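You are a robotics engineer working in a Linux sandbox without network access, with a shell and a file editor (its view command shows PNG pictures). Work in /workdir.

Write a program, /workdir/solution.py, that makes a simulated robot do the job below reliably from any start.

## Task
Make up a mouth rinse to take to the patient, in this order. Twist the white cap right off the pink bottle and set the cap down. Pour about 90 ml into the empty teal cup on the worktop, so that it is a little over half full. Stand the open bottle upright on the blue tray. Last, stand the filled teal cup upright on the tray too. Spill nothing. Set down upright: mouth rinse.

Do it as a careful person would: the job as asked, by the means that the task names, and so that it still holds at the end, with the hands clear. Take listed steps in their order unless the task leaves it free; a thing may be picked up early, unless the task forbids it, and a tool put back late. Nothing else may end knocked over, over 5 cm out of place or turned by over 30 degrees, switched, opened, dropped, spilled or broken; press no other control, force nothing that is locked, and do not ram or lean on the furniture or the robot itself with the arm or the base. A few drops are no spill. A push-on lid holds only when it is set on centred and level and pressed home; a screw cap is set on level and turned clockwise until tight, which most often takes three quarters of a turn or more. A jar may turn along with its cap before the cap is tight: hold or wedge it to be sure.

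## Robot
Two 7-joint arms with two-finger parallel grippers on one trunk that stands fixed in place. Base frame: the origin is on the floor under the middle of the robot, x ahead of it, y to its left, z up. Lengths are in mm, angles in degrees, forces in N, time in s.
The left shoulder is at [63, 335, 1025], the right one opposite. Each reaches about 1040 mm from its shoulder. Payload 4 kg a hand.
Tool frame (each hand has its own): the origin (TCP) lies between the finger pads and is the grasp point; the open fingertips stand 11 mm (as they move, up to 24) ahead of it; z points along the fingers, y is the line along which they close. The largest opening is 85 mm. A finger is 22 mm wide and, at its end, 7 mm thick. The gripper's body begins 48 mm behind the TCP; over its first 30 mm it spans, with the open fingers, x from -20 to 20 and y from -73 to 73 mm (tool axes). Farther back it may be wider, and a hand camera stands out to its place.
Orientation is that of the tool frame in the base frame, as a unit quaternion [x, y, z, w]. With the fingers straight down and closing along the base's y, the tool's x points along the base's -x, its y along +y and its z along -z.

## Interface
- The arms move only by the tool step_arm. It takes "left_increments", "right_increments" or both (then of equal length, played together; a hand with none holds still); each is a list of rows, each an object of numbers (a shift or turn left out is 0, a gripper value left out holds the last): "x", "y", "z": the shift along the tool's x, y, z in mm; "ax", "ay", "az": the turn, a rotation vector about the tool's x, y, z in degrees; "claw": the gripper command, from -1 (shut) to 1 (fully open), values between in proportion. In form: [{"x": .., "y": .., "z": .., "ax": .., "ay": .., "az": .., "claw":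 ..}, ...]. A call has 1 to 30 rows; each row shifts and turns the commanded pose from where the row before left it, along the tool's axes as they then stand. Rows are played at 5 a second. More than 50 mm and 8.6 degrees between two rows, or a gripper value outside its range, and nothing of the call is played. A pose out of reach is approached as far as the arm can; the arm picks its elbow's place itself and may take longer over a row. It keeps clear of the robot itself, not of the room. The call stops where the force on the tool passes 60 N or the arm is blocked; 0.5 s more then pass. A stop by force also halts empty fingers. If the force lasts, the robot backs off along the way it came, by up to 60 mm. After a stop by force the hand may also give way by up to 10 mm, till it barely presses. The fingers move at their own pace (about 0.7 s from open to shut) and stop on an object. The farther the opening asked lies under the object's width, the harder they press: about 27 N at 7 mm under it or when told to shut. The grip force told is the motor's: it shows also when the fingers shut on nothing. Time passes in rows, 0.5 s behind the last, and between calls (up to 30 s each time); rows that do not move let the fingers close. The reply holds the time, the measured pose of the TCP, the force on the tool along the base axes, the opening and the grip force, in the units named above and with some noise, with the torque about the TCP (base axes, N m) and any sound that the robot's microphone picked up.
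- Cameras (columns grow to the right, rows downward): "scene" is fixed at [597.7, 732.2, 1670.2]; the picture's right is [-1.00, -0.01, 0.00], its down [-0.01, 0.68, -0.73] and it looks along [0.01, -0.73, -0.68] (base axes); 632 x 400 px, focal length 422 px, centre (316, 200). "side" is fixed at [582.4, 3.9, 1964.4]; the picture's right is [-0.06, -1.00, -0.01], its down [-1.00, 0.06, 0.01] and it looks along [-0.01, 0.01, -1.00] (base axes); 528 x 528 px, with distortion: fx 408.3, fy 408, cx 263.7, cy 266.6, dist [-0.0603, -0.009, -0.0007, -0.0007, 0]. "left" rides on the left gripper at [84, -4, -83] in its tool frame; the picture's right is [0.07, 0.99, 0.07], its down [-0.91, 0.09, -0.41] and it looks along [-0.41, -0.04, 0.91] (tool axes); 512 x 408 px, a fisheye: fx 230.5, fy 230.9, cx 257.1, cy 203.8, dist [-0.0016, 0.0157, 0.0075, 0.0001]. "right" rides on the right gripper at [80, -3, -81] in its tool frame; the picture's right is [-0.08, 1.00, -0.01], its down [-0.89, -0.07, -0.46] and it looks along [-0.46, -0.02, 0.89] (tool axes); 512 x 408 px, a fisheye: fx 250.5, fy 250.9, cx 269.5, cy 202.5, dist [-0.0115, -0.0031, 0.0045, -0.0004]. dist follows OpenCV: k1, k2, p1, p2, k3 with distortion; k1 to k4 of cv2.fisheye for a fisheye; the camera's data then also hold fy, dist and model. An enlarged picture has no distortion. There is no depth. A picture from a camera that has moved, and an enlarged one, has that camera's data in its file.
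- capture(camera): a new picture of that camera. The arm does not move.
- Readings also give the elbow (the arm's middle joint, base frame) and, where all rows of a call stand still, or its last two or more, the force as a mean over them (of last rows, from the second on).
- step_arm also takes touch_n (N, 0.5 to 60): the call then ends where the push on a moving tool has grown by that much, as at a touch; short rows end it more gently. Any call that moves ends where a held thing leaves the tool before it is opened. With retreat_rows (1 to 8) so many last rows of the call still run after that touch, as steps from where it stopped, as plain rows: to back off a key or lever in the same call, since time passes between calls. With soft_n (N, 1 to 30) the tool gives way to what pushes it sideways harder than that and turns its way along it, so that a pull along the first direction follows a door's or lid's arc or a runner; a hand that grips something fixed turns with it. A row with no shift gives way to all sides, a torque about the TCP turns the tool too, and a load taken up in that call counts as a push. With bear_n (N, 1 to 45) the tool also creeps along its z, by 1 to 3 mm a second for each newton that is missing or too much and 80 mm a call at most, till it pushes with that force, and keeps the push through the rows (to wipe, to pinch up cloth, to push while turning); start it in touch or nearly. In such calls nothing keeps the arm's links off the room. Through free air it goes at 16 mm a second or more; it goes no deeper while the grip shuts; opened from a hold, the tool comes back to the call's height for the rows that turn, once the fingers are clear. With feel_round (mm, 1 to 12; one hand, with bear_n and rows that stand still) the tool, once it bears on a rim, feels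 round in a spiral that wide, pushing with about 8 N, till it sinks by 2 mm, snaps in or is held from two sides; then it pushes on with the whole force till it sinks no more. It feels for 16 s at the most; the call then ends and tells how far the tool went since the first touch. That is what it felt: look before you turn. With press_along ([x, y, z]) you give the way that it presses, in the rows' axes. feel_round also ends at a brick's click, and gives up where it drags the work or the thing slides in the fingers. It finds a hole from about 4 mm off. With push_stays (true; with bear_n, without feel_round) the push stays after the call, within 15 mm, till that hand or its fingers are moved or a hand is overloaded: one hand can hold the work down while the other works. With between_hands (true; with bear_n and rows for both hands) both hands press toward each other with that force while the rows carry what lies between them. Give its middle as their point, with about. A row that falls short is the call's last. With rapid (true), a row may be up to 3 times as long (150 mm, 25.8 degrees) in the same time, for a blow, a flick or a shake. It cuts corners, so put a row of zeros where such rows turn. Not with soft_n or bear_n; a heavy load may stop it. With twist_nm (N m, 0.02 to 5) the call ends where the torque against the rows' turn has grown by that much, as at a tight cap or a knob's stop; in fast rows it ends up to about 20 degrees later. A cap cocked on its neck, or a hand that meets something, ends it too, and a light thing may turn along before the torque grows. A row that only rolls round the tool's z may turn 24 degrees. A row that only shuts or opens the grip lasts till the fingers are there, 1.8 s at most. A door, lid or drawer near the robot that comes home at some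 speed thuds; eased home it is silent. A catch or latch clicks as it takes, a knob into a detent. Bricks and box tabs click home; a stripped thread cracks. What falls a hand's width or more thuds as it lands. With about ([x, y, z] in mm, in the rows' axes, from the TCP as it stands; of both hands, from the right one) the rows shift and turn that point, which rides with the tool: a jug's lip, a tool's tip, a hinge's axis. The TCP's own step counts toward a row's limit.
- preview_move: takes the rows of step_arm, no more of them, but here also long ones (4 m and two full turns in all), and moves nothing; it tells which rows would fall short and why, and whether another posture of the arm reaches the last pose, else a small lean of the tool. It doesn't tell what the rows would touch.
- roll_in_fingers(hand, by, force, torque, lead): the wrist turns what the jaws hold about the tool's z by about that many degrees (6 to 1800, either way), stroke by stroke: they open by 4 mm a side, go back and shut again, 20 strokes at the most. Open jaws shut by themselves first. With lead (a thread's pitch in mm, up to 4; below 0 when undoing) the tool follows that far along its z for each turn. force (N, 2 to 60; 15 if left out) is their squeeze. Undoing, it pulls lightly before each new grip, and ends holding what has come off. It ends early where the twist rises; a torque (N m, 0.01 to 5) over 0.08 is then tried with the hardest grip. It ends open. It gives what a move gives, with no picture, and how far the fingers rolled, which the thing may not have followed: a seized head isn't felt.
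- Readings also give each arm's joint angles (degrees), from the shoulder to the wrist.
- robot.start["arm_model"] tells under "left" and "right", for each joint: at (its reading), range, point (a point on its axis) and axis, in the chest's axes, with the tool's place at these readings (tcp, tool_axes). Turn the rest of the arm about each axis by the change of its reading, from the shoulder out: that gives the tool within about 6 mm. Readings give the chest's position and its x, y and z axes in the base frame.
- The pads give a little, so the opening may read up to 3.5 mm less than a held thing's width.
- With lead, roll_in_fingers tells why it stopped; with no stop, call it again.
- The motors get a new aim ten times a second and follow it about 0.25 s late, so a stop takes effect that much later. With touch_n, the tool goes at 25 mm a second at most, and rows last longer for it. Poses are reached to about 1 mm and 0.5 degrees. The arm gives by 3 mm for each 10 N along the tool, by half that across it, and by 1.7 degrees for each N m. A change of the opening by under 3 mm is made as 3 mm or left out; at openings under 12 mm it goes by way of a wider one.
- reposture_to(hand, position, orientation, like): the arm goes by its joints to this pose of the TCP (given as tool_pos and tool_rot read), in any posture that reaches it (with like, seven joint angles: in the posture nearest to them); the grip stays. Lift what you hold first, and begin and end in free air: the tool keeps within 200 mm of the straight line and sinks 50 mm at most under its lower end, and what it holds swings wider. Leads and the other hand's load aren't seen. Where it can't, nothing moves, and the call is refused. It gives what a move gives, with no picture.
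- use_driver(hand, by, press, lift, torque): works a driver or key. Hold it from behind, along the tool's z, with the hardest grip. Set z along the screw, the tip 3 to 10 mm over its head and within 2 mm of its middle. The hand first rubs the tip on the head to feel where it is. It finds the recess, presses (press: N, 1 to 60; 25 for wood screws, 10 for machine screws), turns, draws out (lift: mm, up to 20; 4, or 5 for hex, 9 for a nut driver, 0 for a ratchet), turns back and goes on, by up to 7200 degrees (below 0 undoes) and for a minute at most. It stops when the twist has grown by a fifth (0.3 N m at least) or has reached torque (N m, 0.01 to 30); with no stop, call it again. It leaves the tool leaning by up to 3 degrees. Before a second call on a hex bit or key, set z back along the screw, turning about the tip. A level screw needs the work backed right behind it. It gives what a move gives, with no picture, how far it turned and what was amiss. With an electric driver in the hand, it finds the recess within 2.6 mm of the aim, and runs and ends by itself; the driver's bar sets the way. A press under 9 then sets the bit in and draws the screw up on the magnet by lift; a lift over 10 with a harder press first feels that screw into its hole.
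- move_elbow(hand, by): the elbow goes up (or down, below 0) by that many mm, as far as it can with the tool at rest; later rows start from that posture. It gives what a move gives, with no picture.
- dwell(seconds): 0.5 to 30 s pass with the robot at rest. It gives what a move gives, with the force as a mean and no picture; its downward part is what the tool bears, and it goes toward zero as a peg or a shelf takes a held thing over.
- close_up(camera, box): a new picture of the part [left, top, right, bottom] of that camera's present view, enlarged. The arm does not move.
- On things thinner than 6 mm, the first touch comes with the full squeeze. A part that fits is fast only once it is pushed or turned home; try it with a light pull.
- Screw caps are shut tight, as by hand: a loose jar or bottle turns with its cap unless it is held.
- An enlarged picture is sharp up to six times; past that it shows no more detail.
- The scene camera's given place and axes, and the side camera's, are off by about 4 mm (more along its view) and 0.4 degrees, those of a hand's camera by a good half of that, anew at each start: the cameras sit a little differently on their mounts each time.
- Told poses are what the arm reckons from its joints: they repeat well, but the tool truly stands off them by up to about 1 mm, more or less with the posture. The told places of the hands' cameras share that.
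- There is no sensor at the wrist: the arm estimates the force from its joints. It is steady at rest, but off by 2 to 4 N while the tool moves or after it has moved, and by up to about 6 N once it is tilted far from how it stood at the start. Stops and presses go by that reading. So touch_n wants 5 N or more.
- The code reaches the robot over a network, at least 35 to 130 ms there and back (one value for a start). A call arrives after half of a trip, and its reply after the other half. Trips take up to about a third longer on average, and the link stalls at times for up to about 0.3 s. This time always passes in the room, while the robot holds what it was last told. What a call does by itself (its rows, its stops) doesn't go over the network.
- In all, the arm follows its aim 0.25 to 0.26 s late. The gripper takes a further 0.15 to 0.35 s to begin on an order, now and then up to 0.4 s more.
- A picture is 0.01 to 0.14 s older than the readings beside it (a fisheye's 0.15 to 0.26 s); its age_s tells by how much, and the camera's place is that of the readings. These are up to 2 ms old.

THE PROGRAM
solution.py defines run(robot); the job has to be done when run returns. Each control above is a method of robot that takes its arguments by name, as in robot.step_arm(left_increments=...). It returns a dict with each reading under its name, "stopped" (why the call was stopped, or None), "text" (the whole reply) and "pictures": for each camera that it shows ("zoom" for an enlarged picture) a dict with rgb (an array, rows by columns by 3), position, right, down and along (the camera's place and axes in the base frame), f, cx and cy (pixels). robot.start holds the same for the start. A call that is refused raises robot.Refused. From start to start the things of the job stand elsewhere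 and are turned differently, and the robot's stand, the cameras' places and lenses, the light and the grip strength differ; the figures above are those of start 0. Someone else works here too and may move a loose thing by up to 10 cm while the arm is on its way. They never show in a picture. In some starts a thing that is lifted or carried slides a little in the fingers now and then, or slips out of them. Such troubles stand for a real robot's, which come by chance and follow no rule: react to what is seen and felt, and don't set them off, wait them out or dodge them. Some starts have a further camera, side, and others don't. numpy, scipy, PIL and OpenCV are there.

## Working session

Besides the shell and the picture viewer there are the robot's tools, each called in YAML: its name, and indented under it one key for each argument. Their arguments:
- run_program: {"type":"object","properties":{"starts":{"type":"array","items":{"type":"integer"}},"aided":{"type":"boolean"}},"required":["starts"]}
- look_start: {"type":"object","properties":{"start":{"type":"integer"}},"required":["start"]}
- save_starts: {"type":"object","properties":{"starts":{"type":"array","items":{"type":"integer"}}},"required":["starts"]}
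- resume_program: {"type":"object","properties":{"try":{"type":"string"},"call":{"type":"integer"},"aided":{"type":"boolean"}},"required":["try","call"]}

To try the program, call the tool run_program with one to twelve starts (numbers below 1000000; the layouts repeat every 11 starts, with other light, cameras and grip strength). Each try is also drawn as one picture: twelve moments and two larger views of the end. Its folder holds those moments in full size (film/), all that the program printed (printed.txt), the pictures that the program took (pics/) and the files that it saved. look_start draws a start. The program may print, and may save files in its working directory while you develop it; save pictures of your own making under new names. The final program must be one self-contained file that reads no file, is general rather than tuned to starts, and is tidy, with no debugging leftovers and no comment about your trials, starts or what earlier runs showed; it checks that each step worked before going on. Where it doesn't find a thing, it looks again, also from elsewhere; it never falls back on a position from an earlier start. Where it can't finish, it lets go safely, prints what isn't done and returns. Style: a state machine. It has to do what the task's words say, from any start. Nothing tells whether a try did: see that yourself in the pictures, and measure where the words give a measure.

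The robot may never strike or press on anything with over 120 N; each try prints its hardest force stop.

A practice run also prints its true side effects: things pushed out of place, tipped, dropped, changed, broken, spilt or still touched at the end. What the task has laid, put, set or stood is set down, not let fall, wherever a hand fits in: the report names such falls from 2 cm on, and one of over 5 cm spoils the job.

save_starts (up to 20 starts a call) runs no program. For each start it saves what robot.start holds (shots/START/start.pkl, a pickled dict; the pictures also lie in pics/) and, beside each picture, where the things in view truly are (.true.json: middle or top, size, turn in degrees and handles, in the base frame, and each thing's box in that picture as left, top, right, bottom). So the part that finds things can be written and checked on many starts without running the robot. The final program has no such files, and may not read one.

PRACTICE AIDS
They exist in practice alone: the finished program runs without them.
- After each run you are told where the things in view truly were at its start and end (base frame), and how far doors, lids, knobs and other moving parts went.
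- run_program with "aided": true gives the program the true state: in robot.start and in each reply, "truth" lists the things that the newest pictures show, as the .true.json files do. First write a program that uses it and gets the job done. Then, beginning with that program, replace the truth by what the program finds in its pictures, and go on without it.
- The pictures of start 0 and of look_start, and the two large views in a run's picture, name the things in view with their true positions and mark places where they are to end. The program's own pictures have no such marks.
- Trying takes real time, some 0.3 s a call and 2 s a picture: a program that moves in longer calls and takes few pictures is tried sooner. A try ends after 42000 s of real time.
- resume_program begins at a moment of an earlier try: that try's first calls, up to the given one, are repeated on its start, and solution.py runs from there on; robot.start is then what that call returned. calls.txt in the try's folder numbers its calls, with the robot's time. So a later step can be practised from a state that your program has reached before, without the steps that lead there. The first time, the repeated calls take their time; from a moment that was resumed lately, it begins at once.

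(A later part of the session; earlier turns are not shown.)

```bash
cd /workdir && cat src/a_head.py src/b_vision.py
```

```text
"""Make up a mouth rinse: uncap the bottle, pour 90 ml, put bottle and cup on the tray.

Lengths are in mm, angles in degrees, volumes in ml, all in the robot's base frame.
"""
import itertools
import time
from collections import Counter, namedtuple
from contextlib import contextmanager
from enum import Enum
from functools import cache, cached_property

import cv2
import numpy as np
from scipy import ndimage
from scipy.optimize import least_squares
from scipy.spatial.distance import cdist
from scipy.spatial.transform import Rotation

UP = np.array([0.0, 0.0, 1.0])
HANDS = ("left", "right")
OTHER = {"left": "right", "right": "left"}
SIDE = {"left": 1.0, "right": -1.0}
FULLY_OPEN, FINGER_STEP = 85.0, 3.05  # the widest opening, and the least change of it
DOSE = 90.0

# Outlines (radius, height) at unit scale; the true scale is measured.
BOTTLE_OUTLINE = np.array([(29, 0), (33, 2), (34.5, 6), (34.5, 128), (33.8, 134), (31.5, 140),
                           (24.5, 151), (16.5, 163), (13.5, 168)])
NECK_OUTLINE = np.array([(15.5, 169), (15.5, 171), (12.7, 172), (12.7, 188)])
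LABEL_SPAN = (9, 113)
BOTTLE_RADIUS, BOTTLE_HEIGHT, MOUTH_RADIUS = 35.0, 188.0, 12.7
CAP_RADIUS, CAP_HEIGHT, CAP_TOP = 15.5, 16.0, 191.5
CUP_OUTLINE = np.array([(21, 0), (22.3, 1.5), (25.2, 24), (27.8, 44), (29, 54), (30.9, 64),
                        (32.9, 74), (33.7, 77.5), (34.8, 79), (34, 80.6)])
CUP_RADIUS, CUP_HEIGHT, CUP_WALL, CUP_FLOOR = 35.0, 80.6, 2.9, 2.0
TRAY_OUTLINE = np.array([(9, 0), (12, 3), (14, 15), (15, 16.5), (14, 18)])
TRAY_HALF, TRAY_CORNER, TRAY_HEIGHT, TRAY_FLOOR = np.array([140.0, 90.0]), 15.0, 18.0, 4.0
WORKTOP_DEPTH, CABINET_DEPTH, CABINET_HEIGHT = 512.0, 300.0, 590.0


class Trouble(Exception):
    """A step did not work out."""


# ---------------------------------------------------------------- geometry

Pose = namedtuple("Pose", "p R")


def unit(v):
    return v / np.linalg.norm(v, axis=-1, keepdims=True)


def turn(axis, degrees):
    return Rotation.from_rotvec(unit(np.asarray(axis, float)) * np.radians(degrees)).as_matrix()


def heading(azimuth):
    return np.array([np.cos(np.radians(azimuth)), np.sin(np.radians(azimuth)), 0.0])


def azimuth_of(v):
    return float(np.degrees(np.arctan2(v[1], v[0])))


def aim(azimuth, pitch):
    """Tool axes with the fingers along the azimuth, pitched down, and the camera on top."""
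    ahead, (c, s, _) = heading(azimuth), heading(pitch)
    x, z = s * ahead + c * UP, c * ahead - s * UP
    return np.stack([x, np.cross(z, x), z], axis=1)


def shifted(pose, by):
    return Pose(pose.p + by, pose.R)


def standing(foot, azimuth):
    """Upright poses; feet and azimuths may be stacks that broadcast."""
    shape = np.broadcast_shapes(np.shape(foot)[:-1], np.shape(azimuth))
    turns = Rotation.from_rotvec(np.radians(np.reshape(azimuth, (-1, 1))) * UP).as_matrix()
    return Pose(np.broadcast_to(foot, (*shape, 3)),
                np.broadcast_to(turns.reshape(*np.shape(azimuth), 3, 3), (*shape, 3, 3)))


def compose(outer, inner):
    return Pose(outer.p + outer.R @ inner.p, outer.R @ inner.R)


def inverse(pose):
    return Pose(-pose.p @ pose.R, pose.R.T)


def near(pose, other, distance, angle):
    return (np.linalg.norm(pose.p - other.p) < distance
            and Rotation.from_matrix(pose.R.T @ other.R).magnitude() < np.radians(angle))


def placed(spheres, pose):
    """Spheres (x, y, z, radius) taken from a pose's frame to the base frame; the pose may be a stack."""
    centres = pose.p[..., None, :] + spheres[:, :3] @ np.swapaxes(pose.R, -1, -2)
    return np.concatenate([centres, np.broadcast_to(spheres[:, 3:], (*centres.shape[:-1], 1))], axis=-1)


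def spacing(spheres, others):
    """The least gap between two sets of spheres; the first may be a stack of sets."""
    gaps = cdist(spheres.reshape(-1, 4)[:, :3], others[:, :3]) - others[:, 3]
    return (gaps.min(axis=1).reshape(spheres.shape[:-1]) - spheres[..., 3]).min(axis=-1)


def solid_gap(beside, above):
    """The distance from a solid, given how far beside it and how far above it a point is."""
    return np.hypot(np.maximum(beside, 0), np.maximum(above, 0)) + np.minimum(np.maximum(beside, above), 0)


def interpolate(start, poses, step, angle):
    """Poses from start through the given ones, at most step and angle apart."""
    out = []
    for end in poses:
        spin = Rotation.from_matrix(end.R @ start.R.T).as_rotvec()
        count = max(np.linalg.norm(end.p - start.p) / step, np.degrees(np.linalg.norm(spin)) / angle)
        parts = np.linspace(0, 1, max(1, int(np.ceil(count))) + 1)[1:]
        turns = Rotation.from_rotvec(parts[:, None] * spin).as_matrix()
        out += [Pose(start.p + t * (end.p - start.p), Q @ start.R) for t, Q in zip(parts, turns)]
        start = end
    return out


def plane_grid(xs, ys, z=0.0):
    x, y = np.meshgrid(xs, ys, indexing="ij")
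    return np.stack([x, y, np.full(x.shape, z)], axis=-1).astype(float)


def flat_distance(a, b):
    return np.linalg.norm((np.asarray(a) - np.asarray(b))[..., :2], axis=-1)


# ---------------------------------------------------------------- pictures

class View:
    """A picture with the camera that took it."""

    COLOURS = {"pink": (340, 24, 0.2, 0.42), "teal": (185, 20, 0.27, 0.0), "blue": (224, 17, 0.33, 0.1)}

    def __init__(self, camera, picture, mount, time=0.0):
        self.camera, self.mount, self.rgb = camera, mount, np.asarray(picture["rgb"])
        self.time = time - picture.get("age_s", 0.0)
        self.told_position = np.asarray(picture["position"], float)
        self.told_axes = np.array([picture["right"], picture["down"], picture["along"]], float)
        self.focal = np.array([picture["f"], picture.get("fy", picture["f"])])
        self.centre = np.array([picture["cx"], picture["cy"]]) - 0.5
        self.model, self.dist = picture.get("model"), picture.get("dist")
        self.size = np.array(self.rgb.shape[1::-1])
        self.masks = {}
        self.correct(np.zeros(6))

    def correct(self, bias):
        """Apply the camera's mounting error: a shift and a small turn in the mount's axes."""
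        self.spin = Rotation.from_rotvec(self.mount @ bias[3:]).as_matrix()
        self.position = self.told_position + self.mount @ bias[:3]
        self.axes = self.told_axes @ self.spin.T

    def project(self, points):
        local = (points - self.position) @ self.axes.T
        xy, z, k = local[..., :2], local[..., 2:], self.dist
        if self.model == "fisheye":
            r = np.linalg.norm(xy, axis=-1, keepdims=True) + 1e-9
            t = np.arctan2(r, z)
            xy = xy / r * t * np.polyval([k[3], k[2], k[1], k[0], 1], t * t)
        else:
            xy = xy / np.maximum(z, 1e-3)
            if k is not None:
                r2 = np.minimum((xy * xy).sum(axis=-1, keepdims=True), 1.5)
                xy = xy * np.polyval([k[4], k[1], k[0], 1], r2)
        return self.centre + self.focal * xy

    def sample(self, image, points, outside=0.0):
        """The image's values where the points show."""
        pixels = self.project(points)
        return ndimage.map_coordinates(image, [pixels[..., 1], pixels[..., 0]], order=1, cval=outside)

    def shows(self, point):
        return self.sample(self.lit, np.asarray(point)[None])[0] > 0.5

    @cached_property
    def lit(self):
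        """1 inside the lens's image circle."""
        if self.model != "fisheye":
            return np.ones(self.rgb.shape[:2], np.float32)
        rows, cols = np.indices(self.rgb.shape[:2])
        radius = np.hypot(cols - self.centre[0], rows - self.centre[1])
        return (radius < np.percentile(radius[self.rgb.max(axis=2) > 50], 99.8) - 5).astype(np.float32)

    @cached_property
    def balanced(self):
        """The picture with its grey background scaled to (1, 1, 1)."""
        rgb = cv2.GaussianBlur(self.rgb.astype(np.float32), (0, 0), 0.9)
        few = rgb[::4, ::4].reshape(-1, 3)
        top = few.max(axis=1)
        grey = few[(few.mean(axis=1) > 55) & (top - few.min(axis=1) < 0.27 * top)]
        if len(grey) < 50:
            return rgb / 128
        cast = np.median(grey / grey.mean(axis=1, keepdims=True), axis=0)
        return (rgb / (cast * np.median(grey))).astype(np.float32)

    @cached_property
    def hsv(self):
        return cv2.cvtColor(self.balanced, cv2.COLOR_RGB2HSV)

    @cached_property
    def black(self):
        """Dark colourless parts, such as the grippers."""
        return ((self.hsv[..., 2] < 0.36) & (self.hsv[..., 1] < 0.3)).astype(np.float32)

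    def mask(self, colour):
        if colour not in self.masks:
            hue, spread, saturation, value = self.COLOURS[colour]
            h, s, v = np.moveaxis(self.hsv, 2, 0)
            mask = (np.abs((h - hue + 180) % 360 - 180) < spread) & (s > saturation) & (v > value)
            mask = cv2.morphologyEx((mask * self.lit).astype(np.uint8), cv2.MORPH_OPEN, np.ones((3, 3)))
            mask = ndimage.binary_fill_holes(mask)
            self.masks[colour] = cv2.GaussianBlur(mask.astype(np.float32), (0, 0), 0.8)
        return self.masks[colour]


def lathe(outline, skip=(0, 0), straight=(0.0, 0.0), closed=True):
    """Points and normals of an outline swept round an axis or round a rectangle."""
    edges = np.diff(outline, axis=0).astype(float)
    slopes = np.degrees(np.arctan2(-edges[:, 0], edges[:, 1]))
    section = []
    for corner, edge, slope in zip(outline, edges, slopes):
        section += [(*(corner + t * edge), slope) for t in np.arange(0, 1, 3 / np.linalg.norm(edge))]
    for corner, low, high in zip(outline, [-90, *slopes], [*slopes, 90 if closed else slopes[-1]]):
        section += [(*corner, slope) for slope in np.arange(low, high, 6)]
    r, z, slope = np.array([s for s in section if not skip[0] < s[1] < skip[1]]).T[..., None]
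    straight = np.array([*straight, 0.0])
    ring = [(heading(a), np.sign(heading(a)) * straight) for a in np.arange(2.5, 360, 5)]
    if straight.any():
        ring += [(heading(a), (heading(a) + t * heading(a + 90)) * straight)
                 for a in (0, 90, 180, 270) for t in np.linspace(-1, 1, 30)]
    c, s = np.cos(np.radians(slope)), np.sin(np.radians(slope))
    return (np.concatenate([offset + r * out + z * UP for out, offset in ring]),
            np.concatenate([c * out + s * UP for out, _ in ring]))


Fit = namedtuple("Fit", "foot R share count")


class Thing:
    """A coloured thing of known shape, found in pictures by its outline."""

    def __init__(self, name, colour, surface, radius, height, middle):
        self.name, self.colour = name, colour
        self.points, self.normals = surface
        self.unit_radius, self.unit_height, self.unit_middle = radius, height, middle
        self.foot, self.R, self.scale = None, np.eye(3), 1.0
        self.stay = 0  # counts the places at which it has stood

    radius = property(lambda self: self.unit_radius * self.scale)
    height = property(lambda self: self.unit_height * self.scale)
    middle = property(lambda self: self.unit_middle * self.scale)

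    def outline(self, view, foot, R, pitch):
        """Offsets from the foot and normals along the silhouette."""
        points, normals = self.scale * self.points @ R.T, self.normals @ R.T
        rays = unit(foot + points - view.position)
        facing = np.abs((rays * normals).sum(axis=1))
        near = np.flatnonzero(facing < 0.06)
        near = near[np.argsort(facing[near])]
        cells = np.round(rays[near] * np.linalg.norm(foot + R[:, 2] * self.middle - view.position) / pitch)
        keep = near[np.unique(cells, axis=0, return_index=True)[1]]
        return points[keep], normals[keep]

    def search(self, view, foot, span):
        """The place near foot, on the same level, where the silhouette matches best."""
        points, normals = self.outline(view, foot, self.R, 9)
        steps = np.arange(-span, span + 1, 6)
        places = foot + plane_grid(steps, steps).reshape(-1, 1, 3)
        mask = view.mask(self.colour)
        score = view.sample(mask, places + points - 5 * normals) - view.sample(mask, places + points + 5 * normals)
        return places[np.argmax(score.mean(axis=1)), 0]

    def fit(self, view, foot, R, axes=()):
        """Shift the shape, and turn it about the given axes, till it lies on the colour's edge."""
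        mask, share, count = view.mask(self.colour), 0.0, 0
        axes = np.reshape(axes, (-1, 3))
        for reach in (14, 10, 6, 4, 3):
            points, normals = self.outline(view, foot, R, 3)
            along = np.linspace(-reach, reach, 29)
            probes = (foot + points)[:, None] + along[:, None] * normals[:, None]
            level = view.sample(mask, probes) - 0.5
            leaves = (level[:, :-1] > 0) & (level[:, 1:] <= 0)
            at = np.argmin(np.where(leaves, np.abs(along[:-1] + along[1:]), np.inf), axis=1)
            rows = np.arange(len(at))
            inner, outer = level[rows, at], level[rows, at + 1]
            gap = along[at] + (along[1] - along[0]) * inner / np.maximum(inner - outer, 1e-6)
            gap = np.where(leaves[rows, at], gap, 0.0)
            beyond = foot + points + (gap + 2.5)[:, None] * normals
            in_sight = (view.sample(view.black, beyond) < 0.5) & (view.sample(view.lit, beyond) > 0.5)
            good = leaves[rows, at] & in_sight
            if good.sum() < 12:
                return Fit(foot, R, 0.0, 0)
            pivot = R[:, 2] * self.middle
            slope = np.hstack([normals, np.cross(points - pivot, normals) @ axes.T / 100])[good]
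            gap, change = gap[good], np.zeros(slope.shape[1])
            for _ in range(6):
                weighted = slope.T / (1 + ((gap - slope @ change) / (0.2 * reach)) ** 2)
                change = np.linalg.solve(weighted @ slope + 1e-4 * reach ** 2 * np.eye(len(change)), weighted @ gap)
            spin = Rotation.from_rotvec(change[3:] @ axes / 100).as_matrix()
            foot, R = foot + change[:3] + pivot - spin @ pivot, spin @ R
            count = int((np.abs(gap - slope @ change) < 2).sum())
            share = count / max(in_sight.sum(), 0.6 * len(points))
        return Fit(foot, R, share, count)

    def find(self, view, foot, span):
        return self.fit(view, self.search(view, foot, span), self.R)


class Tray(Thing):
    def __init__(self):
        surface = lathe(TRAY_OUTLINE, straight=TRAY_HALF - TRAY_CORNER)
        super().__init__("tray", "blue", surface, np.linalg.norm(TRAY_HALF), TRAY_HEIGHT, 12)

    def find(self, view, foot, span):
        steps = np.arange(-span - self.radius, span + self.radius, 3)
        grid = foot + plane_grid(steps, steps)
        labels, count = ndimage.label(view.sample(view.mask(self.colour), grid + self.middle * UP) > 0.5)
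        if not count:
            return Fit(foot, self.R, 0.0, 0)
        blob = grid[labels == 1 + np.argmax(np.bincount(labels.ravel())[1:])]
        centre, (a, b), angle = cv2.minAreaRect(blob[:, :2].astype(np.float32))
        guesses = [(np.array([*centre, foot[2]]), turn(UP, angle + (90 if a < b else 0))), (foot, self.R)]
        return max((self.fit(view, *guess, axes=UP) for guess in guesses), key=lambda fit: fit.share)

    def outside(self, points):
        """How far points lie outside the rim, seen from above; negative within."""
        over = np.abs((points - self.foot) @ self.R)[..., :2] - (TRAY_HALF - TRAY_CORNER) * self.scale
        return (np.linalg.norm(np.maximum(over, 0), axis=-1) + np.minimum(over.max(axis=-1), 0)
                - TRAY_CORNER * self.scale)


CELL = 5
MAP = plane_grid(np.arange(150, 1350, CELL), np.arange(-1100, 1100, CELL))


def agreed_place(views, colour, z, size):
    """Where on a level most cameras see the colour, and how well they agree there."""
    grid = MAP[::2, ::2] + z * UP
    seen = np.array([view.sample(view.mask(colour), grid) for view in views])
    open_ = np.array([view.sample(view.lit * (1 - view.black), grid) for view in views])
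    votes, vetoes = seen.sum(axis=0), (open_ * (1 - seen)).sum(axis=0)
    agreement = ndimage.uniform_filter(np.maximum(votes - 1, 0) / (1 + vetoes), size // (2 * CELL))
    return grid[np.unravel_index(np.argmax(agreement), agreement.shape)], agreement.max()


Sighting = namedtuple("Sighting", "thing stay raised camera mount origin ray blur")


class Scene:
    """What is known of the worktop and of the things on it."""

    def __init__(self):
        self.bottle = Thing("bottle", "pink", lathe(BOTTLE_OUTLINE, LABEL_SPAN, closed=False),
                            BOTTLE_RADIUS, CAP_TOP, 125)
        self.cup = Thing("cup", "teal", lathe(CUP_OUTLINE), CUP_RADIUS, CUP_HEIGHT, 55)
        self.tray = Tray()
        self.things = (self.tray, self.bottle, self.cup)
        self.top = None  # the worktop's height
        self.inward = self.front = self.wall = None  # its edges, as distances along inward
        self.clutter = []  # (height, distance map) of whatever else stands on it
        self.cap = None  # where the cap was set down
        self.sightings, self.bias = [], {}

    def level(self, place):
        """The height of what a thing stands on there."""
        return self.top + (TRAY_FLOOR * self.tray.scale if self.tray.outside(place) < -15 else 0.0)

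    def rough(self, views):
        """First places from whole pictures; False if a thing does not show."""
        found = {top: [agreed_place(views, thing.colour, top + thing.middle, size)
                       for thing, size in zip(self.things, (200, 90, 80))] for top in np.arange(740.0, 1000, 10)}
        top = max(found, key=lambda z: sum(agreement for _, agreement in found[z]))
        if min(agreement for _, agreement in found[top]) < 0.15:
            return False
        self.top = top
        for thing, (place, _) in zip(self.things, found[top]):
            thing.foot = place - thing.middle * UP
        return True

    def note(self, thing, view, fit):
        """Keep a sighting as the vector from the camera as told to the middle of a unit-scale thing."""
        ray = view.spin.T @ (fit.foot + thing.middle * UP - view.position) / thing.scale
        raised = 0.0 if thing is self.tray else self.level(fit.foot) - self.top
        self.sightings.append(Sighting(thing, thing.stay, raised, view.camera, view.mount,
                                       view.told_position, ray, 0.8 / fit.share ** 2))

    def adjust(self):
        """Solve all sightings together for places, sizes, worktop height and camera errors."""
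        cameras = sorted({s.camera for s in self.sightings})
        stays = {(s.thing, s.stay): s.origin + s.ray * s.thing.scale for s in self.sightings}
        keys = list(stays)
        camera = [cameras.index(s.camera) for s in self.sightings]
        stay = [keys.index((s.thing, s.stay)) for s in self.sightings]
        kind = [self.things.index(s.thing) for s in self.sightings]
        raised, mount, origin, ray, blur = (np.array([getattr(s, name) for s in self.sightings])
                                            for name in ("raised", "mount", "origin", "ray", "blur"))
        middle = np.array([s.thing.unit_middle for s in self.sightings])
        spread = np.array([np.repeat((2.0, 0.004) if c in HANDS else (4.0, 0.006), 3) for c in cameras])
        far = np.linalg.norm(ray, axis=1)

        def unpack(x):
            errors, places = np.split(x[4:], [spread.size])
            return x[0], 1 + x[1:4] / 100, errors.reshape(-1, 6), places.reshape(-1, 2)

        def misfit(x):
            top, scales, errors, places = unpack(x)
            shift, spin = (np.einsum("nij,nj->ni", mount, part[camera]) for part in np.hsplit(errors * spread, 2))
            miss = (origin + shift + (ray + np.cross(spin, ray)) * scales[kind, None]
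                    - np.column_stack([places[stay], top + raised + middle * scales[kind]]))
            depth = (miss * unit(ray)).sum(axis=1)
            across = (miss - depth[:, None] * unit(ray)) / (blur * (0.7 + far / 2000))[:, None]
            return np.concatenate([across.ravel(), depth / (blur * 0.03 * far), errors.ravel(),
                                   (scales - scales.mean()) / 0.015, [(scales.mean() - 1) / 0.06]])

        guess = np.concatenate([[self.top], np.zeros(3 + spread.size), *(p[:2] for p in stays.values())])
        self.top, scales, errors, places = unpack(least_squares(misfit, guess, loss="soft_l1", f_scale=2).x)
        self.bias = dict(zip(cameras, errors * spread))
        for thing, scale in zip(self.things, scales):
            thing.scale = scale
            if (thing, thing.stay) in stays:
                thing.foot = np.array([*places[keys.index((thing, thing.stay))], self.top])
                if thing is not self.tray:
                    thing.foot[2] = self.level(thing.foot)

    def find_edges(self, views):
        """The dark strip at the foot of the wall, and the front edge parallel to it."""
        ground = MAP + self.top * UP
        middle = np.mean([thing.foot for thing in self.things], axis=0)
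        near = flat_distance(ground, middle) < 620
        slopes, seen = [], []
        for view in views:
            shade = np.log(view.sample(view.balanced.mean(axis=2), ground) + 0.1)
            plain = view.lit * (1 - view.black) * (view.hsv[..., 1] < 0.25)
            seen.append(ndimage.binary_erosion(view.sample(plain, ground) > 0.5, iterations=2)[near])
            slopes.append(np.stack(np.gradient(ndimage.gaussian_filter(shade, 0.7)), axis=-1)[near])
        slopes, seen = np.array(slopes), np.array(seen)

        def profile(angle, value):
            bins = np.clip(np.round(ground[near] @ heading(angle) / CELL), 0, 399).astype(int)
            total = np.bincount(bins, (value(slopes @ heading(angle)[:2]) * seen).sum(axis=0), 400)
            return ndimage.gaussian_filter1d(total / (np.bincount(bins, seen.sum(axis=0), 400) + 150), 0.7)

        distance, lines = np.arange(400) * CELL, []
        for angle in np.arange(-65, 65, 0.5):
            depths = [thing.foot @ heading(angle) for thing in self.things]
            score = profile(angle, lambda slope: np.clip(-slope, -0.08, 0.08))
            score *= (distance > max(depths) + 30) & (distance < min(depths) + 1.1 * WORKTOP_DEPTH)
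            lines.append((score.max(), angle, distance[np.argmax(score)]))
        _, angle, self.wall = max(lines)
        self.inward = heading(angle)
        expected = self.wall - WORKTOP_DEPTH * self.tray.scale
        score = profile(angle, lambda slope: np.minimum(np.abs(slope), 0.06))
        self.front = distance[np.argmax(score * np.exp(-((distance - expected) / 50) ** 2))]

    def inside_edges(self, points):
        depth = points @ self.inward
        return np.minimum(depth - self.front, self.wall - depth)

    def bare_map(self, view):
        """Per map cell: 1 where this view shows bare worktop, -1 where something else, 0 if it can't tell."""
        ground = MAP + self.top * UP
        shade = np.log(view.sample(view.balanced.mean(axis=2), ground) + 0.1).astype(np.float32)
        slope = np.hypot(*np.gradient(ndimage.gaussian_filter(cv2.medianBlur(shade, 5), 0.6)))
        known = np.zeros(shade.shape, np.uint8)
        for thing in self.things:
            shadow = self.cast(view, thing.foot + thing.scale * thing.points[::5] @ thing.R.T * (1, 1, 1.15))
            cv2.fillConvexPoly(known, cv2.convexHull(np.clip(shadow[:, ::-1], -2000, 2000).astype(np.int32)), 1)
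        usable = ((view.sample(view.lit, ground) > 0.99) & (self.inside_edges(ground) > 25)
                  & ~ndimage.binary_dilation(known, iterations=3))
        smooth = usable & (slope < 0.022)
        disc = cv2.getStructuringElement(cv2.MORPH_ELLIPSE, (7, 7))
        labels, _ = ndimage.label(cv2.erode(smooth.astype(np.uint8), disc))
        beside = labels[ndimage.binary_dilation(known, iterations=12)]
        bare = cv2.dilate(np.isin(labels, beside[beside > 0]).astype(np.uint8), disc) > 0
        bare = ndimage.binary_dilation(bare, iterations=2, mask=smooth)
        bare |= (view.sample(view.mask("blue"), ground) > 0.5) & (self.tray.outside(ground) < 20)
        return np.where(bare, 1.0, -1.0 * ndimage.binary_erosion(usable, iterations=2))

    def cast(self, view, points):
        """The map cells that lie behind points as the view sees them."""
        rays = points - view.position
        ground = view.position + rays * (self.top - view.position[2]) / np.minimum(rays[..., 2:], -1)
        return (ground - MAP[0, 0])[..., :2] / CELL

    def find_clutter(self, views):
        """Whatever else stands on the worktop: the space through which no camera sees it bare."""
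        maps = [self.bare_map(view) for view in views]

        def objections(height):
            """How many views are blocked at that height; -1 where one of them sees through."""
            cells = [np.moveaxis(self.cast(view, MAP + (self.top + height) * UP), -1, 0) for view in views]
            votes = np.array([ndimage.map_coordinates(m, c, order=0) for m, c in zip(maps, cells)])
            return np.where(votes.max(axis=0) > 0, -1, -votes.sum(axis=0))

        free = (self.tray.outside(MAP) < 10) | (self.inside_edges(MAP) < 25)
        for thing in (self.bottle, self.cup):
            free |= flat_distance(MAP, thing.foot) < thing.radius + 20
        base, lower, upper, above = map(objections, (5, 35, 72, 130))
        base = ndimage.binary_dilation(ndimage.binary_opening(base > 0, np.ones((4, 4))), iterations=3)
        low = ndimage.binary_opening((base & (np.maximum(lower, upper) > 0) | (upper > 1)) & ~free, np.ones((4, 4)))
        tall = ndimage.binary_opening(low & (above > 0), np.ones((7, 7)))
        tall = ndimage.binary_propagation(tall, mask=low & (above >= 0))
        self.clutter = [(height, ndimage.distance_transform_edt(~cells) * CELL - 8)
                        for height, cells in ((105, low), (260, tall)) if cells.any()]

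    def ground(self, spheres):
        """The height of the flat things under each sphere."""
        points, reach = spheres[..., :3], spheres[..., 3] + 10
        outside = self.tray.outside(points)
        raised = np.abs(outside + 4) < reach + 4
        if self.cap is not None:
            raised |= flat_distance(points, self.cap) < reach + CAP_RADIUS
        return self.top + self.tray.scale * np.where(raised, TRAY_HEIGHT, (outside < 0) * TRAY_FLOOR)

    def clearance(self, spheres, ignore=()):
        """The least gap between a set of spheres and the room; height over flat things counts fivefold."""
        points, radii = spheres[..., :3], spheres[..., 3]
        depth, height = points @ self.inward, points[..., 2] - self.top
        gaps = [self.wall - depth, solid_gap(self.wall - CABINET_DEPTH - depth, CABINET_HEIGHT - height)]
        gaps += [solid_gap(flat_distance(points, thing.foot) - thing.radius, height - thing.height) - 6
                 for thing in (self.bottle, self.cup) if thing not in ignore]
        cell = np.clip((points - MAP[0, 0])[..., :2] / CELL + 0.5, 0, np.array(MAP.shape[:2]) - 1).astype(int)
        gaps += [solid_gap(beside[cell[..., 0], cell[..., 1]], height - top) for top, beside in self.clutter]
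        over = points[..., 2] - radii - self.ground(spheres)
        return np.minimum(np.min(gaps, axis=0) - radii, 5 * (over - 2)).min(axis=-1)


class Gauge:
    """Reads the cup's contents from where the grey liquid meets the teal far wall."""

    def __init__(self, cup, view, foot):
        heights = np.arange(CUP_FLOOR, CUP_HEIGHT - 4, 0.5)
        radii = np.interp(heights, CUP_OUTLINE[:, 1], CUP_OUTLINE[:, 0]) - CUP_WALL
        volumes = np.cumsum(np.pi * radii ** 2 * 0.5) * cup.scale ** 3 / 1000
        away = np.array([heading(azimuth_of(foot - view.position) + a) for a in np.arange(-56, 57, 2)])
        wall = foot + cup.scale * (radii[:, None, None] * away + heights[:, None, None] * UP)
        rays = wall - view.position
        at_rim = view.position + rays * (foot[2] + cup.height - view.position[2]) / rays[..., 2:]
        shown = flat_distance(at_rim, foot) < cup.radius - 5
        rows = shown.sum(axis=1) > 16
        self.wall, self.shown, self.volumes = wall[rows], shown[rows], volumes[rows]

    def read(self, view):
        """The volume in the cup; 0 while the liquid is too low to show."""
        red, green, blue = (view.sample(plane, self.wall) for plane in np.moveaxis(view.balanced, 2, 0))
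        grey = red / ((green + blue) / 2 + 0.05)
        hidden = ~self.shown | (grey > 1.15)
        picks = np.arange(len(grey)), (~hidden).sum(axis=1) // 3
        grey, red = (np.sort(np.where(hidden, 1.0, values), axis=1)[picks] for values in (grey, red))
        wet = np.cumsum(np.clip(10 * (grey - 0.5), -1, 1))
        if wet.max() < 1.5:
            return 0.0
        edge = -ndimage.gaussian_filter1d(grey + 0.5 * np.log(red + 0.08), 2.5, order=1, mode="nearest")
        return float(self.volumes[np.argmax(edge[:np.argmax(wet) + 4])])
```

```bash
cd /workdir && cat src/c_arm.py src/e_rig.py src/f_worker.py
```

```text
# ---------------------------------------------------------------- arms

# Spheres (x, y, z, radius) round one half of the open hand, in its tool frame.
HALF_HAND = np.array([(0, 46, 2, 11), (0, 50, -18, 13), (0, 55, -40, 19), (0, 52, -62, 22), (0, 30, -80, 24),
                      (80, 0, -101, 26), (55, 28, -155, 27), (-50, 11, -91, 8), (-50, 11, -114, 8),
                      (0, 0, -125, 40), (0, 0, -165, 42), (0, 0, -210, 45), (0, 0, -260, 48), (0, 0, -312, 52)], float)
HAND = np.unique(np.vstack([HALF_HAND, HALF_HAND * (1, -1, 1, 1)]), axis=0)


class Arm:
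    """The kinematics of one arm, and the room that it takes."""

    def __init__(self, hand, readings):
        model, chest = readings["arm_model"][hand], np.array(readings["chest axes"])
        self.at = self.joints = np.array(model["at"])
        self.low, self.high = (np.array(model["range"]) + (3, -3)).T
        self.points = np.array(readings["chest position"]) + np.array([*model["point"], model["tcp"]]) @ chest
        self.axes = unit(np.array(model["axis"]) @ chest)
        self.tool = (np.array(model["tool_axes"]) @ chest).T
        self.shoulder = self.points[1]
        self.upper, self.fore, self.hand = np.linalg.norm(np.diff(self.points[1::2], axis=0), axis=1)

    def chain(self, joints):
        """The joints' points followed by the TCP, the joints' axes, and the tool's axes."""
        turns = Rotation.from_rotvec(self.axes * np.radians(joints - self.at)[:, None]).as_matrix()
        frames = np.array(list(itertools.accumulate(turns, np.matmul)))
        links = np.einsum("nij,nj->ni", frames, self.points[1:] - self.points[:-1])
        points = np.cumsum(np.vstack([self.points[0], links]), axis=0)
        return points, np.einsum("nij,nj->ni", frames, self.axes), frames[-1] @ self.tool

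    def pose(self, joints):
        points, _, R = self.chain(joints)
        return Pose(points[-1], R)

    def solve(self, pose, joints, free=1.0, rounds=8):
        """The joints that the least motion takes to the pose, as the controller finds them; else None."""
        for _ in range(rounds):
            points, axes, R = self.chain(joints)
            miss = np.concatenate([(pose.p - points[-1]) / 300, Rotation.from_matrix(pose.R @ R.T).as_rotvec()])
            if np.linalg.norm(miss) < 2e-3:
                return joints
            slope = np.vstack([np.cross(axes, points[-1] - points[:-1]).T / 300, axes.T]) * free
            step = slope.T @ np.linalg.solve(slope @ slope.T + 1e-3 * np.eye(6), miss)
            joints = np.clip(joints + np.degrees(step) * min(1, 0.35 / np.abs(step).max()), self.low, self.high)
        return None

    def postures(self, pose):
        """Joints that reach the pose: first with the elbow up, then with it swung aside."""
        wrist = pose.p - self.hand * pose.R[:, 2]
        swing = azimuth_of(wrist - self.shoulder) - azimuth_of(self.points[5] - self.shoulder)
        for swivel in (0, 25, -25, 55, -55):
            found = []
            for bend in (-60, 60):
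                seed = np.array([self.at[0] + self.axes[0, 2] * swing, 35, swivel, 90, 0, bend, 0])
                found.append(self.solve(pose, seed, np.arange(7) != 2, 30))
            found = [joints for joints in found if joints is not None and np.abs(joints[4::2]).max() < 125]
            if found:
                yield min(found, key=lambda joints: np.abs(joints[4::2]).sum())

    def spheres(self, pose, elbow):
        """Spheres round hand and arm; works on stacks of poses."""
        wrist, elbow = (pose.p - self.hand * pose.R[..., 2])[..., None, :], elbow[..., None, :]
        parts = np.linspace(0.2, 1, 5)[:, None]
        links = np.concatenate([wrist + parts * (elbow - wrist), elbow + parts * (self.shoulder - elbow)], axis=-2)
        return np.concatenate([placed(HAND, pose), np.insert(links, 3, 55, axis=-1)], axis=-2)

    def body(self, joints):
        points, _, R = self.chain(joints)
        return self.spheres(Pose(points[-1], R), points[3])

    def sketch(self, pose):
        """The spheres with the elbow up, and by how much the poses lie within reach."""
        wrist = pose.p - self.hand * pose.R[..., 2]
        span = np.linalg.norm(wrist - self.shoulder, axis=-1, keepdims=True)
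        out, part = (wrist - self.shoulder) / span, (span ** 2 + self.upper ** 2 - self.fore ** 2) / (2 * span)
        rise = np.sqrt(np.maximum(self.upper ** 2 - part ** 2, 0))
        elbow = self.shoulder + part * out + rise * unit(UP - out * out[..., 2:])
        bend = np.degrees(np.arccos(np.clip((unit(wrist - elbow) * pose.R[..., 2]).sum(axis=-1), -1, 1)))
        ease = np.min([span[..., 0] - 260, 1.5 * (self.upper + self.fore - 6 - span[..., 0]), 3 * (113 - bend),
                       flat_distance(wrist, UP) - 170], axis=0)
        return self.spheres(pose, elbow), ease

# ---------------------------------------------------------------- controls

class Rig:
    """The robot's controls, spoken to in poses of the base frame."""

    def __init__(self, robot):
        self.robot, self.readings = robot, dict(robot.start)
        self.arms = {hand: Arm(hand, robot.start) for hand in HANDS}
        self.first = {hand: self.pose(hand) for hand in HANDS}
        self.fixed = [camera for camera in robot.start["pictures"] if camera not in HANDS]

    def call(self, control, **arguments):
        try:
            reply = getattr(self.robot, control)(**arguments)
        except self.robot.Refused as refusal:
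            raise Trouble(f"{control} was refused: {refusal}") from None
        self.readings.update(reply)
        for hand, arm in self.arms.items():
            arm.joints = np.array(self.readings[f"{hand}_joint angles"])
        return reply

    @property
    def time(self):
        return self.readings["time_s"]

    def pose(self, hand):
        return Pose(np.array(self.readings[f"{hand}_tool_pos"]),
                    Rotation.from_quat(self.readings[f"{hand}_tool_rot"]).as_matrix())

    def width(self, hand):
        return self.readings[f"{hand}_width"]

    def body(self, hand):
        return self.arms[hand].body(self.arms[hand].joints)

    def rows(self, hand, rows, **options):
        """Play rows; returns why they were stopped, if they were."""
        for first in range(0, len(rows), 30):
            stopped = self.call("step_arm", **{f"{hand}_increments": rows[first:first + 30]}, **options)["stopped"]
            if stopped:
                return stopped
        return None

    def play(self, hand, poses, step=30, angle=7, settle=True, **options):
        """Go through the poses at so many mm and degrees a row; returns why it was stopped, if it was."""
        path, rows = [self.pose(hand)], []
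        path += interpolate(path[0], poses, step, angle)
        for before, after in zip(path, path[1:]):
            change = compose(inverse(before), after)
            values = (*change.p, *Rotation.from_matrix(change.R).as_rotvec(degrees=True))
            rows.append(dict(zip(("x", "y", "z", "ax", "ay", "az"), map(float, values))))
        return self.rows(hand, rows + [{}] * settle, **options)

    def move(self, hand, poses, step=30, angle=7, **options):
        stopped = self.play(hand, poses, step, angle, **options)
        if stopped:
            raise Trouble(f"the {hand} hand was stopped: {stopped}")
        if not near(self.pose(hand), poses[-1], 15, 5):
            raise Trouble(f"the {hand} hand fell short")

    def reposture(self, hand, pose, joints):
        reply = self.call("reposture_to", hand=hand, position=pose.p.tolist(), like=joints.tolist(),
                          orientation=Rotation.from_matrix(pose.R).as_quat().tolist())
        if reply["stopped"] or not near(self.pose(hand), pose, 15, 5):
            raise Trouble(f"the {hand} arm did not reach its posture")

    def grip(self, hand, width, wait=1):
        """Drive the fingers to an opening; returns the grip force."""
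        self.rows(hand, [{"claw": float(np.clip(2 * width / FULLY_OPEN - 1, -1, 1))}] + [{}] * wait)
        return self.readings[f"{hand}_grip_force"]

    def eye(self, camera):
        if camera in HANDS:
            return compose(self.pose(camera), Pose(CAMERA_PLACE, np.eye(3))).p
        return np.asarray(self.robot.start["pictures"][camera]["position"])

    def view(self, camera, picture):
        return View(camera, picture, self.pose(camera).R if camera in HANDS else np.eye(3), self.time)

    def capture(self, camera):
        return self.view(camera, self.call("capture", camera=camera)["pictures"][camera])

    def close_up(self, camera, point, radius):
        """An enlarged view round a point; None if that lies outside the camera's view."""
        whole = self.view(camera, self.robot.start["pictures"][camera])
        if camera in HANDS:
            point = compose(self.first[camera], compose(inverse(self.pose(camera)), Pose(point, np.eye(3)))).p
        if not whole.shows(point):
            return None
        half = whole.focal[0] * np.arctan2(radius, np.linalg.norm(point - whole.position))
        box = np.clip(whole.project(point) + [[-half], [half]], 0, whole.size).astype(int)
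        return self.view(camera, self.call("close_up", camera=camera, box=box.ravel().tolist())["pictures"]["zoom"])

# ---------------------------------------------------------------- skills

class Worker:
    """Looks for things, and takes, carries and sets them down."""

    def __init__(self, robot):
        self.rig, self.scene = Rig(robot), Scene()
        self.planner = Planner(self.scene, self.rig.arms)
        self.cameras = [*self.rig.fixed, *HANDS]
        self.hold = None
        self.aloft = False  # whether what is held is off the ground
        self.sight_error = np.zeros(3)  # how far off the hand's camera showed the grip when it was made

    # -- looking

    def look(self, camera, point=None, radius=0.0):
        """A view corrected for the camera's mounting error, enlarged round the point unless that is close by."""
        if point is None or camera in HANDS and np.linalg.norm(point - self.rig.pose(camera).p) < 1.5 * radius:
            view = self.rig.capture(camera)
        else:
            view = self.rig.close_up(camera, point, radius)
        return view and self.corrected([view])[0]

    def corrected(self, views):
        for view in views:
            view.correct(self.scene.bias.get(view.camera, np.zeros(6)))
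        return views

    def spot(self, thing, camera, span):
        """(view, fit, place on the ground) if the camera shows the thing upright near its last place."""
        view = self.look(camera, thing.foot + thing.height / 2 * UP, max(thing.radius, thing.height / 2) + span)
        fit = view and thing.find(view, thing.foot, span)
        if not fit or fit.share < 0.42:
            return None
        ray = fit.foot + thing.middle * UP - view.position
        stretch = (thing.foot[2] + thing.middle - view.position[2]) / min(ray[2], -1)
        if abs(fit.foot[2] - thing.foot[2]) > 8 + 0.07 * abs(ray[2]):
            return None
        return view, fit, fit.foot + (stretch - 1) * ray * (ray[2] < -150)

    def locate(self, thing, cameras, span=130):
        """Measure the thing's place with these cameras, or with the others if they don't show it."""
        found = [seen for camera in cameras if (seen := self.spot(thing, camera, span))]
        found = found or [seen for camera in self.cameras if (seen := self.spot(thing, camera, 2 * span))]
        if not found:
            raise Trouble(f"the {thing.name} is not to be seen standing upright")
        _, best, place = max(found, key=lambda seen: seen[1].share / np.linalg.norm(seen[2] - seen[0].position))
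        thing.stay += flat_distance(place, thing.foot) > 5
        thing.R = best.R
        for view, fit, _ in found:
            self.scene.note(thing, view, fit)
        self.scene.adjust()

    def confirm(self, thing, cameras, place):
        self.locate(thing, cameras)
        if flat_distance(thing.foot, place) > 14:
            raise Trouble(f"the {thing.name} no longer stands where it stood")

    def glance(self):
        """Look over the things that are not in hand; True if one has been moved."""
        moved = False
        for thing in self.scene.things:
            if not self.hold or thing is not self.hold.thing:
                seen = next(filter(None, (self.spot(thing, camera, 130) for camera in self.cameras)), None)
                if seen and flat_distance(seen[2], thing.foot) > 12:
                    before = thing.foot
                    self.locate(thing, self.cameras)
                    moved |= flat_distance(before, thing.foot) > 10
        return moved

    # -- moving an empty hand

    def travel(self, hand, pose, joints):
        """Go through free air to a pose, in the given posture."""
        arm = self.rig.arms[hand]
        if np.abs(arm.joints - joints).max() > 5:
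            stops = self.planner.swing(hand, arm.joints, joints, self.rig.body(OTHER[hand]))
            if stops is None:
                raise Trouble(f"the {hand} arm has no free way")
            for stop in stops:
                self.rig.reposture(hand, arm.pose(stop), stop)
            self.rig.reposture(hand, pose, joints)
        self.rig.move(hand, [pose])

    def withdraw(self, hand):
        """Open, back off and rise over the things."""
        pose = self.rig.pose(hand)
        if self.rig.width(hand) < FULLY_OPEN - 5:
            self.rig.grip(hand, FULLY_OPEN, 2)
        if self.scene.inward is not None and pose.p[2] < self.scene.top + HOVER - 20:
            self.rig.play(hand, self.planner.way_out(hand, pose, self.rig.body(OTHER[hand])), 22)

    def park(self, hand):
        if not near(self.rig.pose(hand), self.planner.rest[hand], 15, 5):
            self.withdraw(hand)
            self.travel(hand, self.planner.rest[hand], self.planner.rest_joints[hand])

    def park_both(self):
        """The hand that is farther out on its own side makes way first."""
        for hand in sorted(HANDS, key=lambda hand: -SIDE[hand] * self.rig.pose(hand).p[1]):
            self.park(hand)

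    # -- holding

    def seen_grip(self, hand, thing, grip):
        """The grip as the hand's own camera shows it; None if the thing is not between the fingers."""
        tool = self.rig.pose(hand)
        fit = thing.fit(self.look(hand), *compose(tool, inverse(grip)))
        seen = compose(inverse(Pose(fit.foot, fit.R)), tool)
        if fit.share < 0.4 or abs(seen.p[1]) > 10:
            return None
        return Pose((seen.p + self.sight_error) * (1, 0, 1), seen.R)

    def seen_lean(self):
        """The grip with the lean between the pads that a camera from the side shows, if there is any."""
        hand, thing, grip = self.hold
        tool = self.rig.pose(hand)
        foot, R = compose(tool, inverse(grip))
        sideways = {camera: abs(unit(tool.p - self.rig.eye(camera)) @ tool.R[:, 1]) for camera in self.cameras}
        for camera in sorted((camera for camera in self.cameras if sideways[camera] > 0.4), key=sideways.get, reverse=True):
            view = self.look(camera, tool.p, thing.height)
            fit = view and thing.fit(view, foot, R, axes=tool.R[:, 1])
            if fit and fit.share > 0.6:
                leaning = Pose(grip.p, fit.R.T @ tool.R)
                return grip if near(leaning, grip, 1, 3) else leaning
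        return grip

    def clamp(self, hand, grip):
        """Shut the fingers on the bottle."""
        bottle = self.scene.bottle
        if self.rig.grip(hand, 0, 2) < 10 or abs(self.rig.width(hand) - 2 * bottle.radius) > 8:
            raise Trouble("the fingers did not close on the bottle")
        self.hold = Hold(hand, bottle, grip)

    def cradle(self, hand, grip):
        """Lift the thin cup without squeezing it: the fingers close round its narrow part and rise into its taper."""
        rig, cup, low = self.rig, self.scene.cup, self.rig.pose(hand)
        width = 2 * cup.scale * np.interp((grip.p[2] + PAD_TOP) / cup.scale, CUP_OUTLINE[:, 1], CUP_OUTLINE[:, 0])
        for opening in (width, width - FINGER_STEP):
            rig.grip(hand, opening, 2)
            rig.play(hand, [shifted(low, CRADLE_RISE * UP)], 3)
            seen = self.seen_grip(hand, cup, shifted(grip, 0.45 * CRADLE_RISE * UP))
            if seen and seen.p[2] < grip.p[2] + CRADLE_RISE - 4:
                self.hold, self.aloft = Hold(hand, cup, seen), True
                cup.foot, cup.R = compose(rig.pose(hand), inverse(seen))
                return
            rig.play(hand, [low], 3)
        raise Trouble("the cup does not rise with the fingers")

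    def take(self, thing, leg):
        rig, hand = self.rig, leg.hand

        def way():
            return self.planner.way_in(compose(Pose(thing.foot, leg.start.R), leg.grip))

        self.park(OTHER[hand])
        rig.grip(hand, FULLY_OPEN)
        self.travel(hand, way()[0], leg.joints)
        self.confirm(thing, [hand], leg.start.p)
        rig.move(hand, way()[1:2], 25)
        self.confirm(thing, [hand], leg.start.p)
        rig.move(hand, way()[1:], 14)
        self.sight_error = np.zeros(3)
        seen = self.seen_grip(hand, thing, leg.grip)
        if not seen or not near(seen, leg.grip, 12, 15):
            raise Trouble(f"the {thing.name} is not between the fingers")
        self.sight_error, thing.R = leg.grip.p - seen.p, leg.start.R
        (self.cradle if thing is self.scene.cup else self.clamp)(hand, leg.grip)

    def check_hold(self):
        """Make sure that the thing is still held, and allow for any sliding in the fingers."""
        hand, thing, grip = self.hold
        seen = self.seen_grip(hand, thing, self.seen_lean())
        if not seen or thing is self.scene.bottle and not self.grips_something(hand):
            raise Trouble(f"the {thing.name} has slipped")
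        if not near(seen, grip, 2, 1):
            self.hold = Hold(hand, thing, seen)
            thing.foot, thing.R = compose(self.rig.pose(hand), inverse(seen))

    def grips_something(self, hand):
        return self.rig.width(hand) > 20 and self.rig.readings[f"{hand}_grip_force"] > 1

    def bear(self, poses, step=18, angle=4):
        """Take the held thing through poses of its own."""
        hand, thing, grip = self.hold
        self.aloft = True
        thing.stay += 1
        try:
            self.rig.move(hand, [compose(pose, grip) for pose in poses], step, angle)
        finally:
            thing.foot, thing.R = compose(self.rig.pose(hand), inverse(grip))

    def feel_down(self, hand, pose, beyond, force):
        """Lower the hand to a pose and so far beyond it, till it touches."""
        for _ in range(3):
            before = self.rig.pose(hand).p[2]
            touched = self.rig.play(hand, [shifted(pose, -beyond * UP)], 2.5, settle=False, touch_n=force)
            height = self.rig.pose(hand).p[2]
            if not touched or height < pose.p[2] + 2 or height > before - 2:
                break
        return bool(touched)

    def lower(self):
        """Stand the held thing on what is under it."""
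        hand, thing, grip = self.hold
        place = standing(np.array([*thing.foot[:2], self.scene.level(thing.foot)]), azimuth_of(thing.R[:, 0]))
        self.bear([Pose(np.minimum(thing.foot, place.p + 12 * UP), place.R)], 8)
        if thing is self.scene.cup:
            self.rig.play(hand, [shifted(compose(place, grip), (grips(thing)[0].p - grip.p) * UP)], 3)
        elif not self.feel_down(hand, compose(place, grip), 12, 7):
            raise Trouble("nothing was felt under the bottle")
        thing.foot, self.aloft = np.array(place.p), False

    def release(self):
        """Let go, draw back and see that the thing stands."""
        hand, thing, _ = self.hold
        self.rig.grip(hand, FULLY_OPEN, 2)
        self.hold, self.aloft = None, False
        thing.foot = np.array([*thing.foot[:2], self.scene.level(thing.foot)])
        thing.R = turn(UP, azimuth_of(thing.R[:, 0]))
        self.withdraw(hand)
        self.locate(thing, [hand])

    def carry(self, thing, leg):
        """Take the thing, unless it is in hand, and bring it over the leg's goal."""
        if not self.hold:
            self.take(thing, leg)
        if leg.route:
            self.bear([Pose(np.array([*thing.foot[:2], leg.route[0].p[2]]), leg.route[0].R)], 8)
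            self.check_hold()
            for pose in leg.route[1:]:
                self.bear([pose])
                self.check_hold()
            if self.glance():
                raise Trouble("something has been moved meanwhile")

    def put(self, thing, leg):
        self.carry(thing, leg)
        if self.aloft:
            self.lower()
        self.release()

    def way_to(self, thing, goals):
        """The last leg to one of the goals, after any change of grip or hand that it needs; None if there is none."""
        planner = self.planner
        self.glance()
        leg = planner.leg(thing, goals, self.hold)
        if leg or not planner.reaches(thing, goals):
            return leg
        if self.hold and not self.aloft and planner.leg(thing, goals):
            self.release()
        else:
            relay = planner.relay(thing, lambda: planner.leg(thing, goals), self.hold)
            if not relay:
                return None
            self.put(thing, relay)
        return planner.leg(thing, goals)
```

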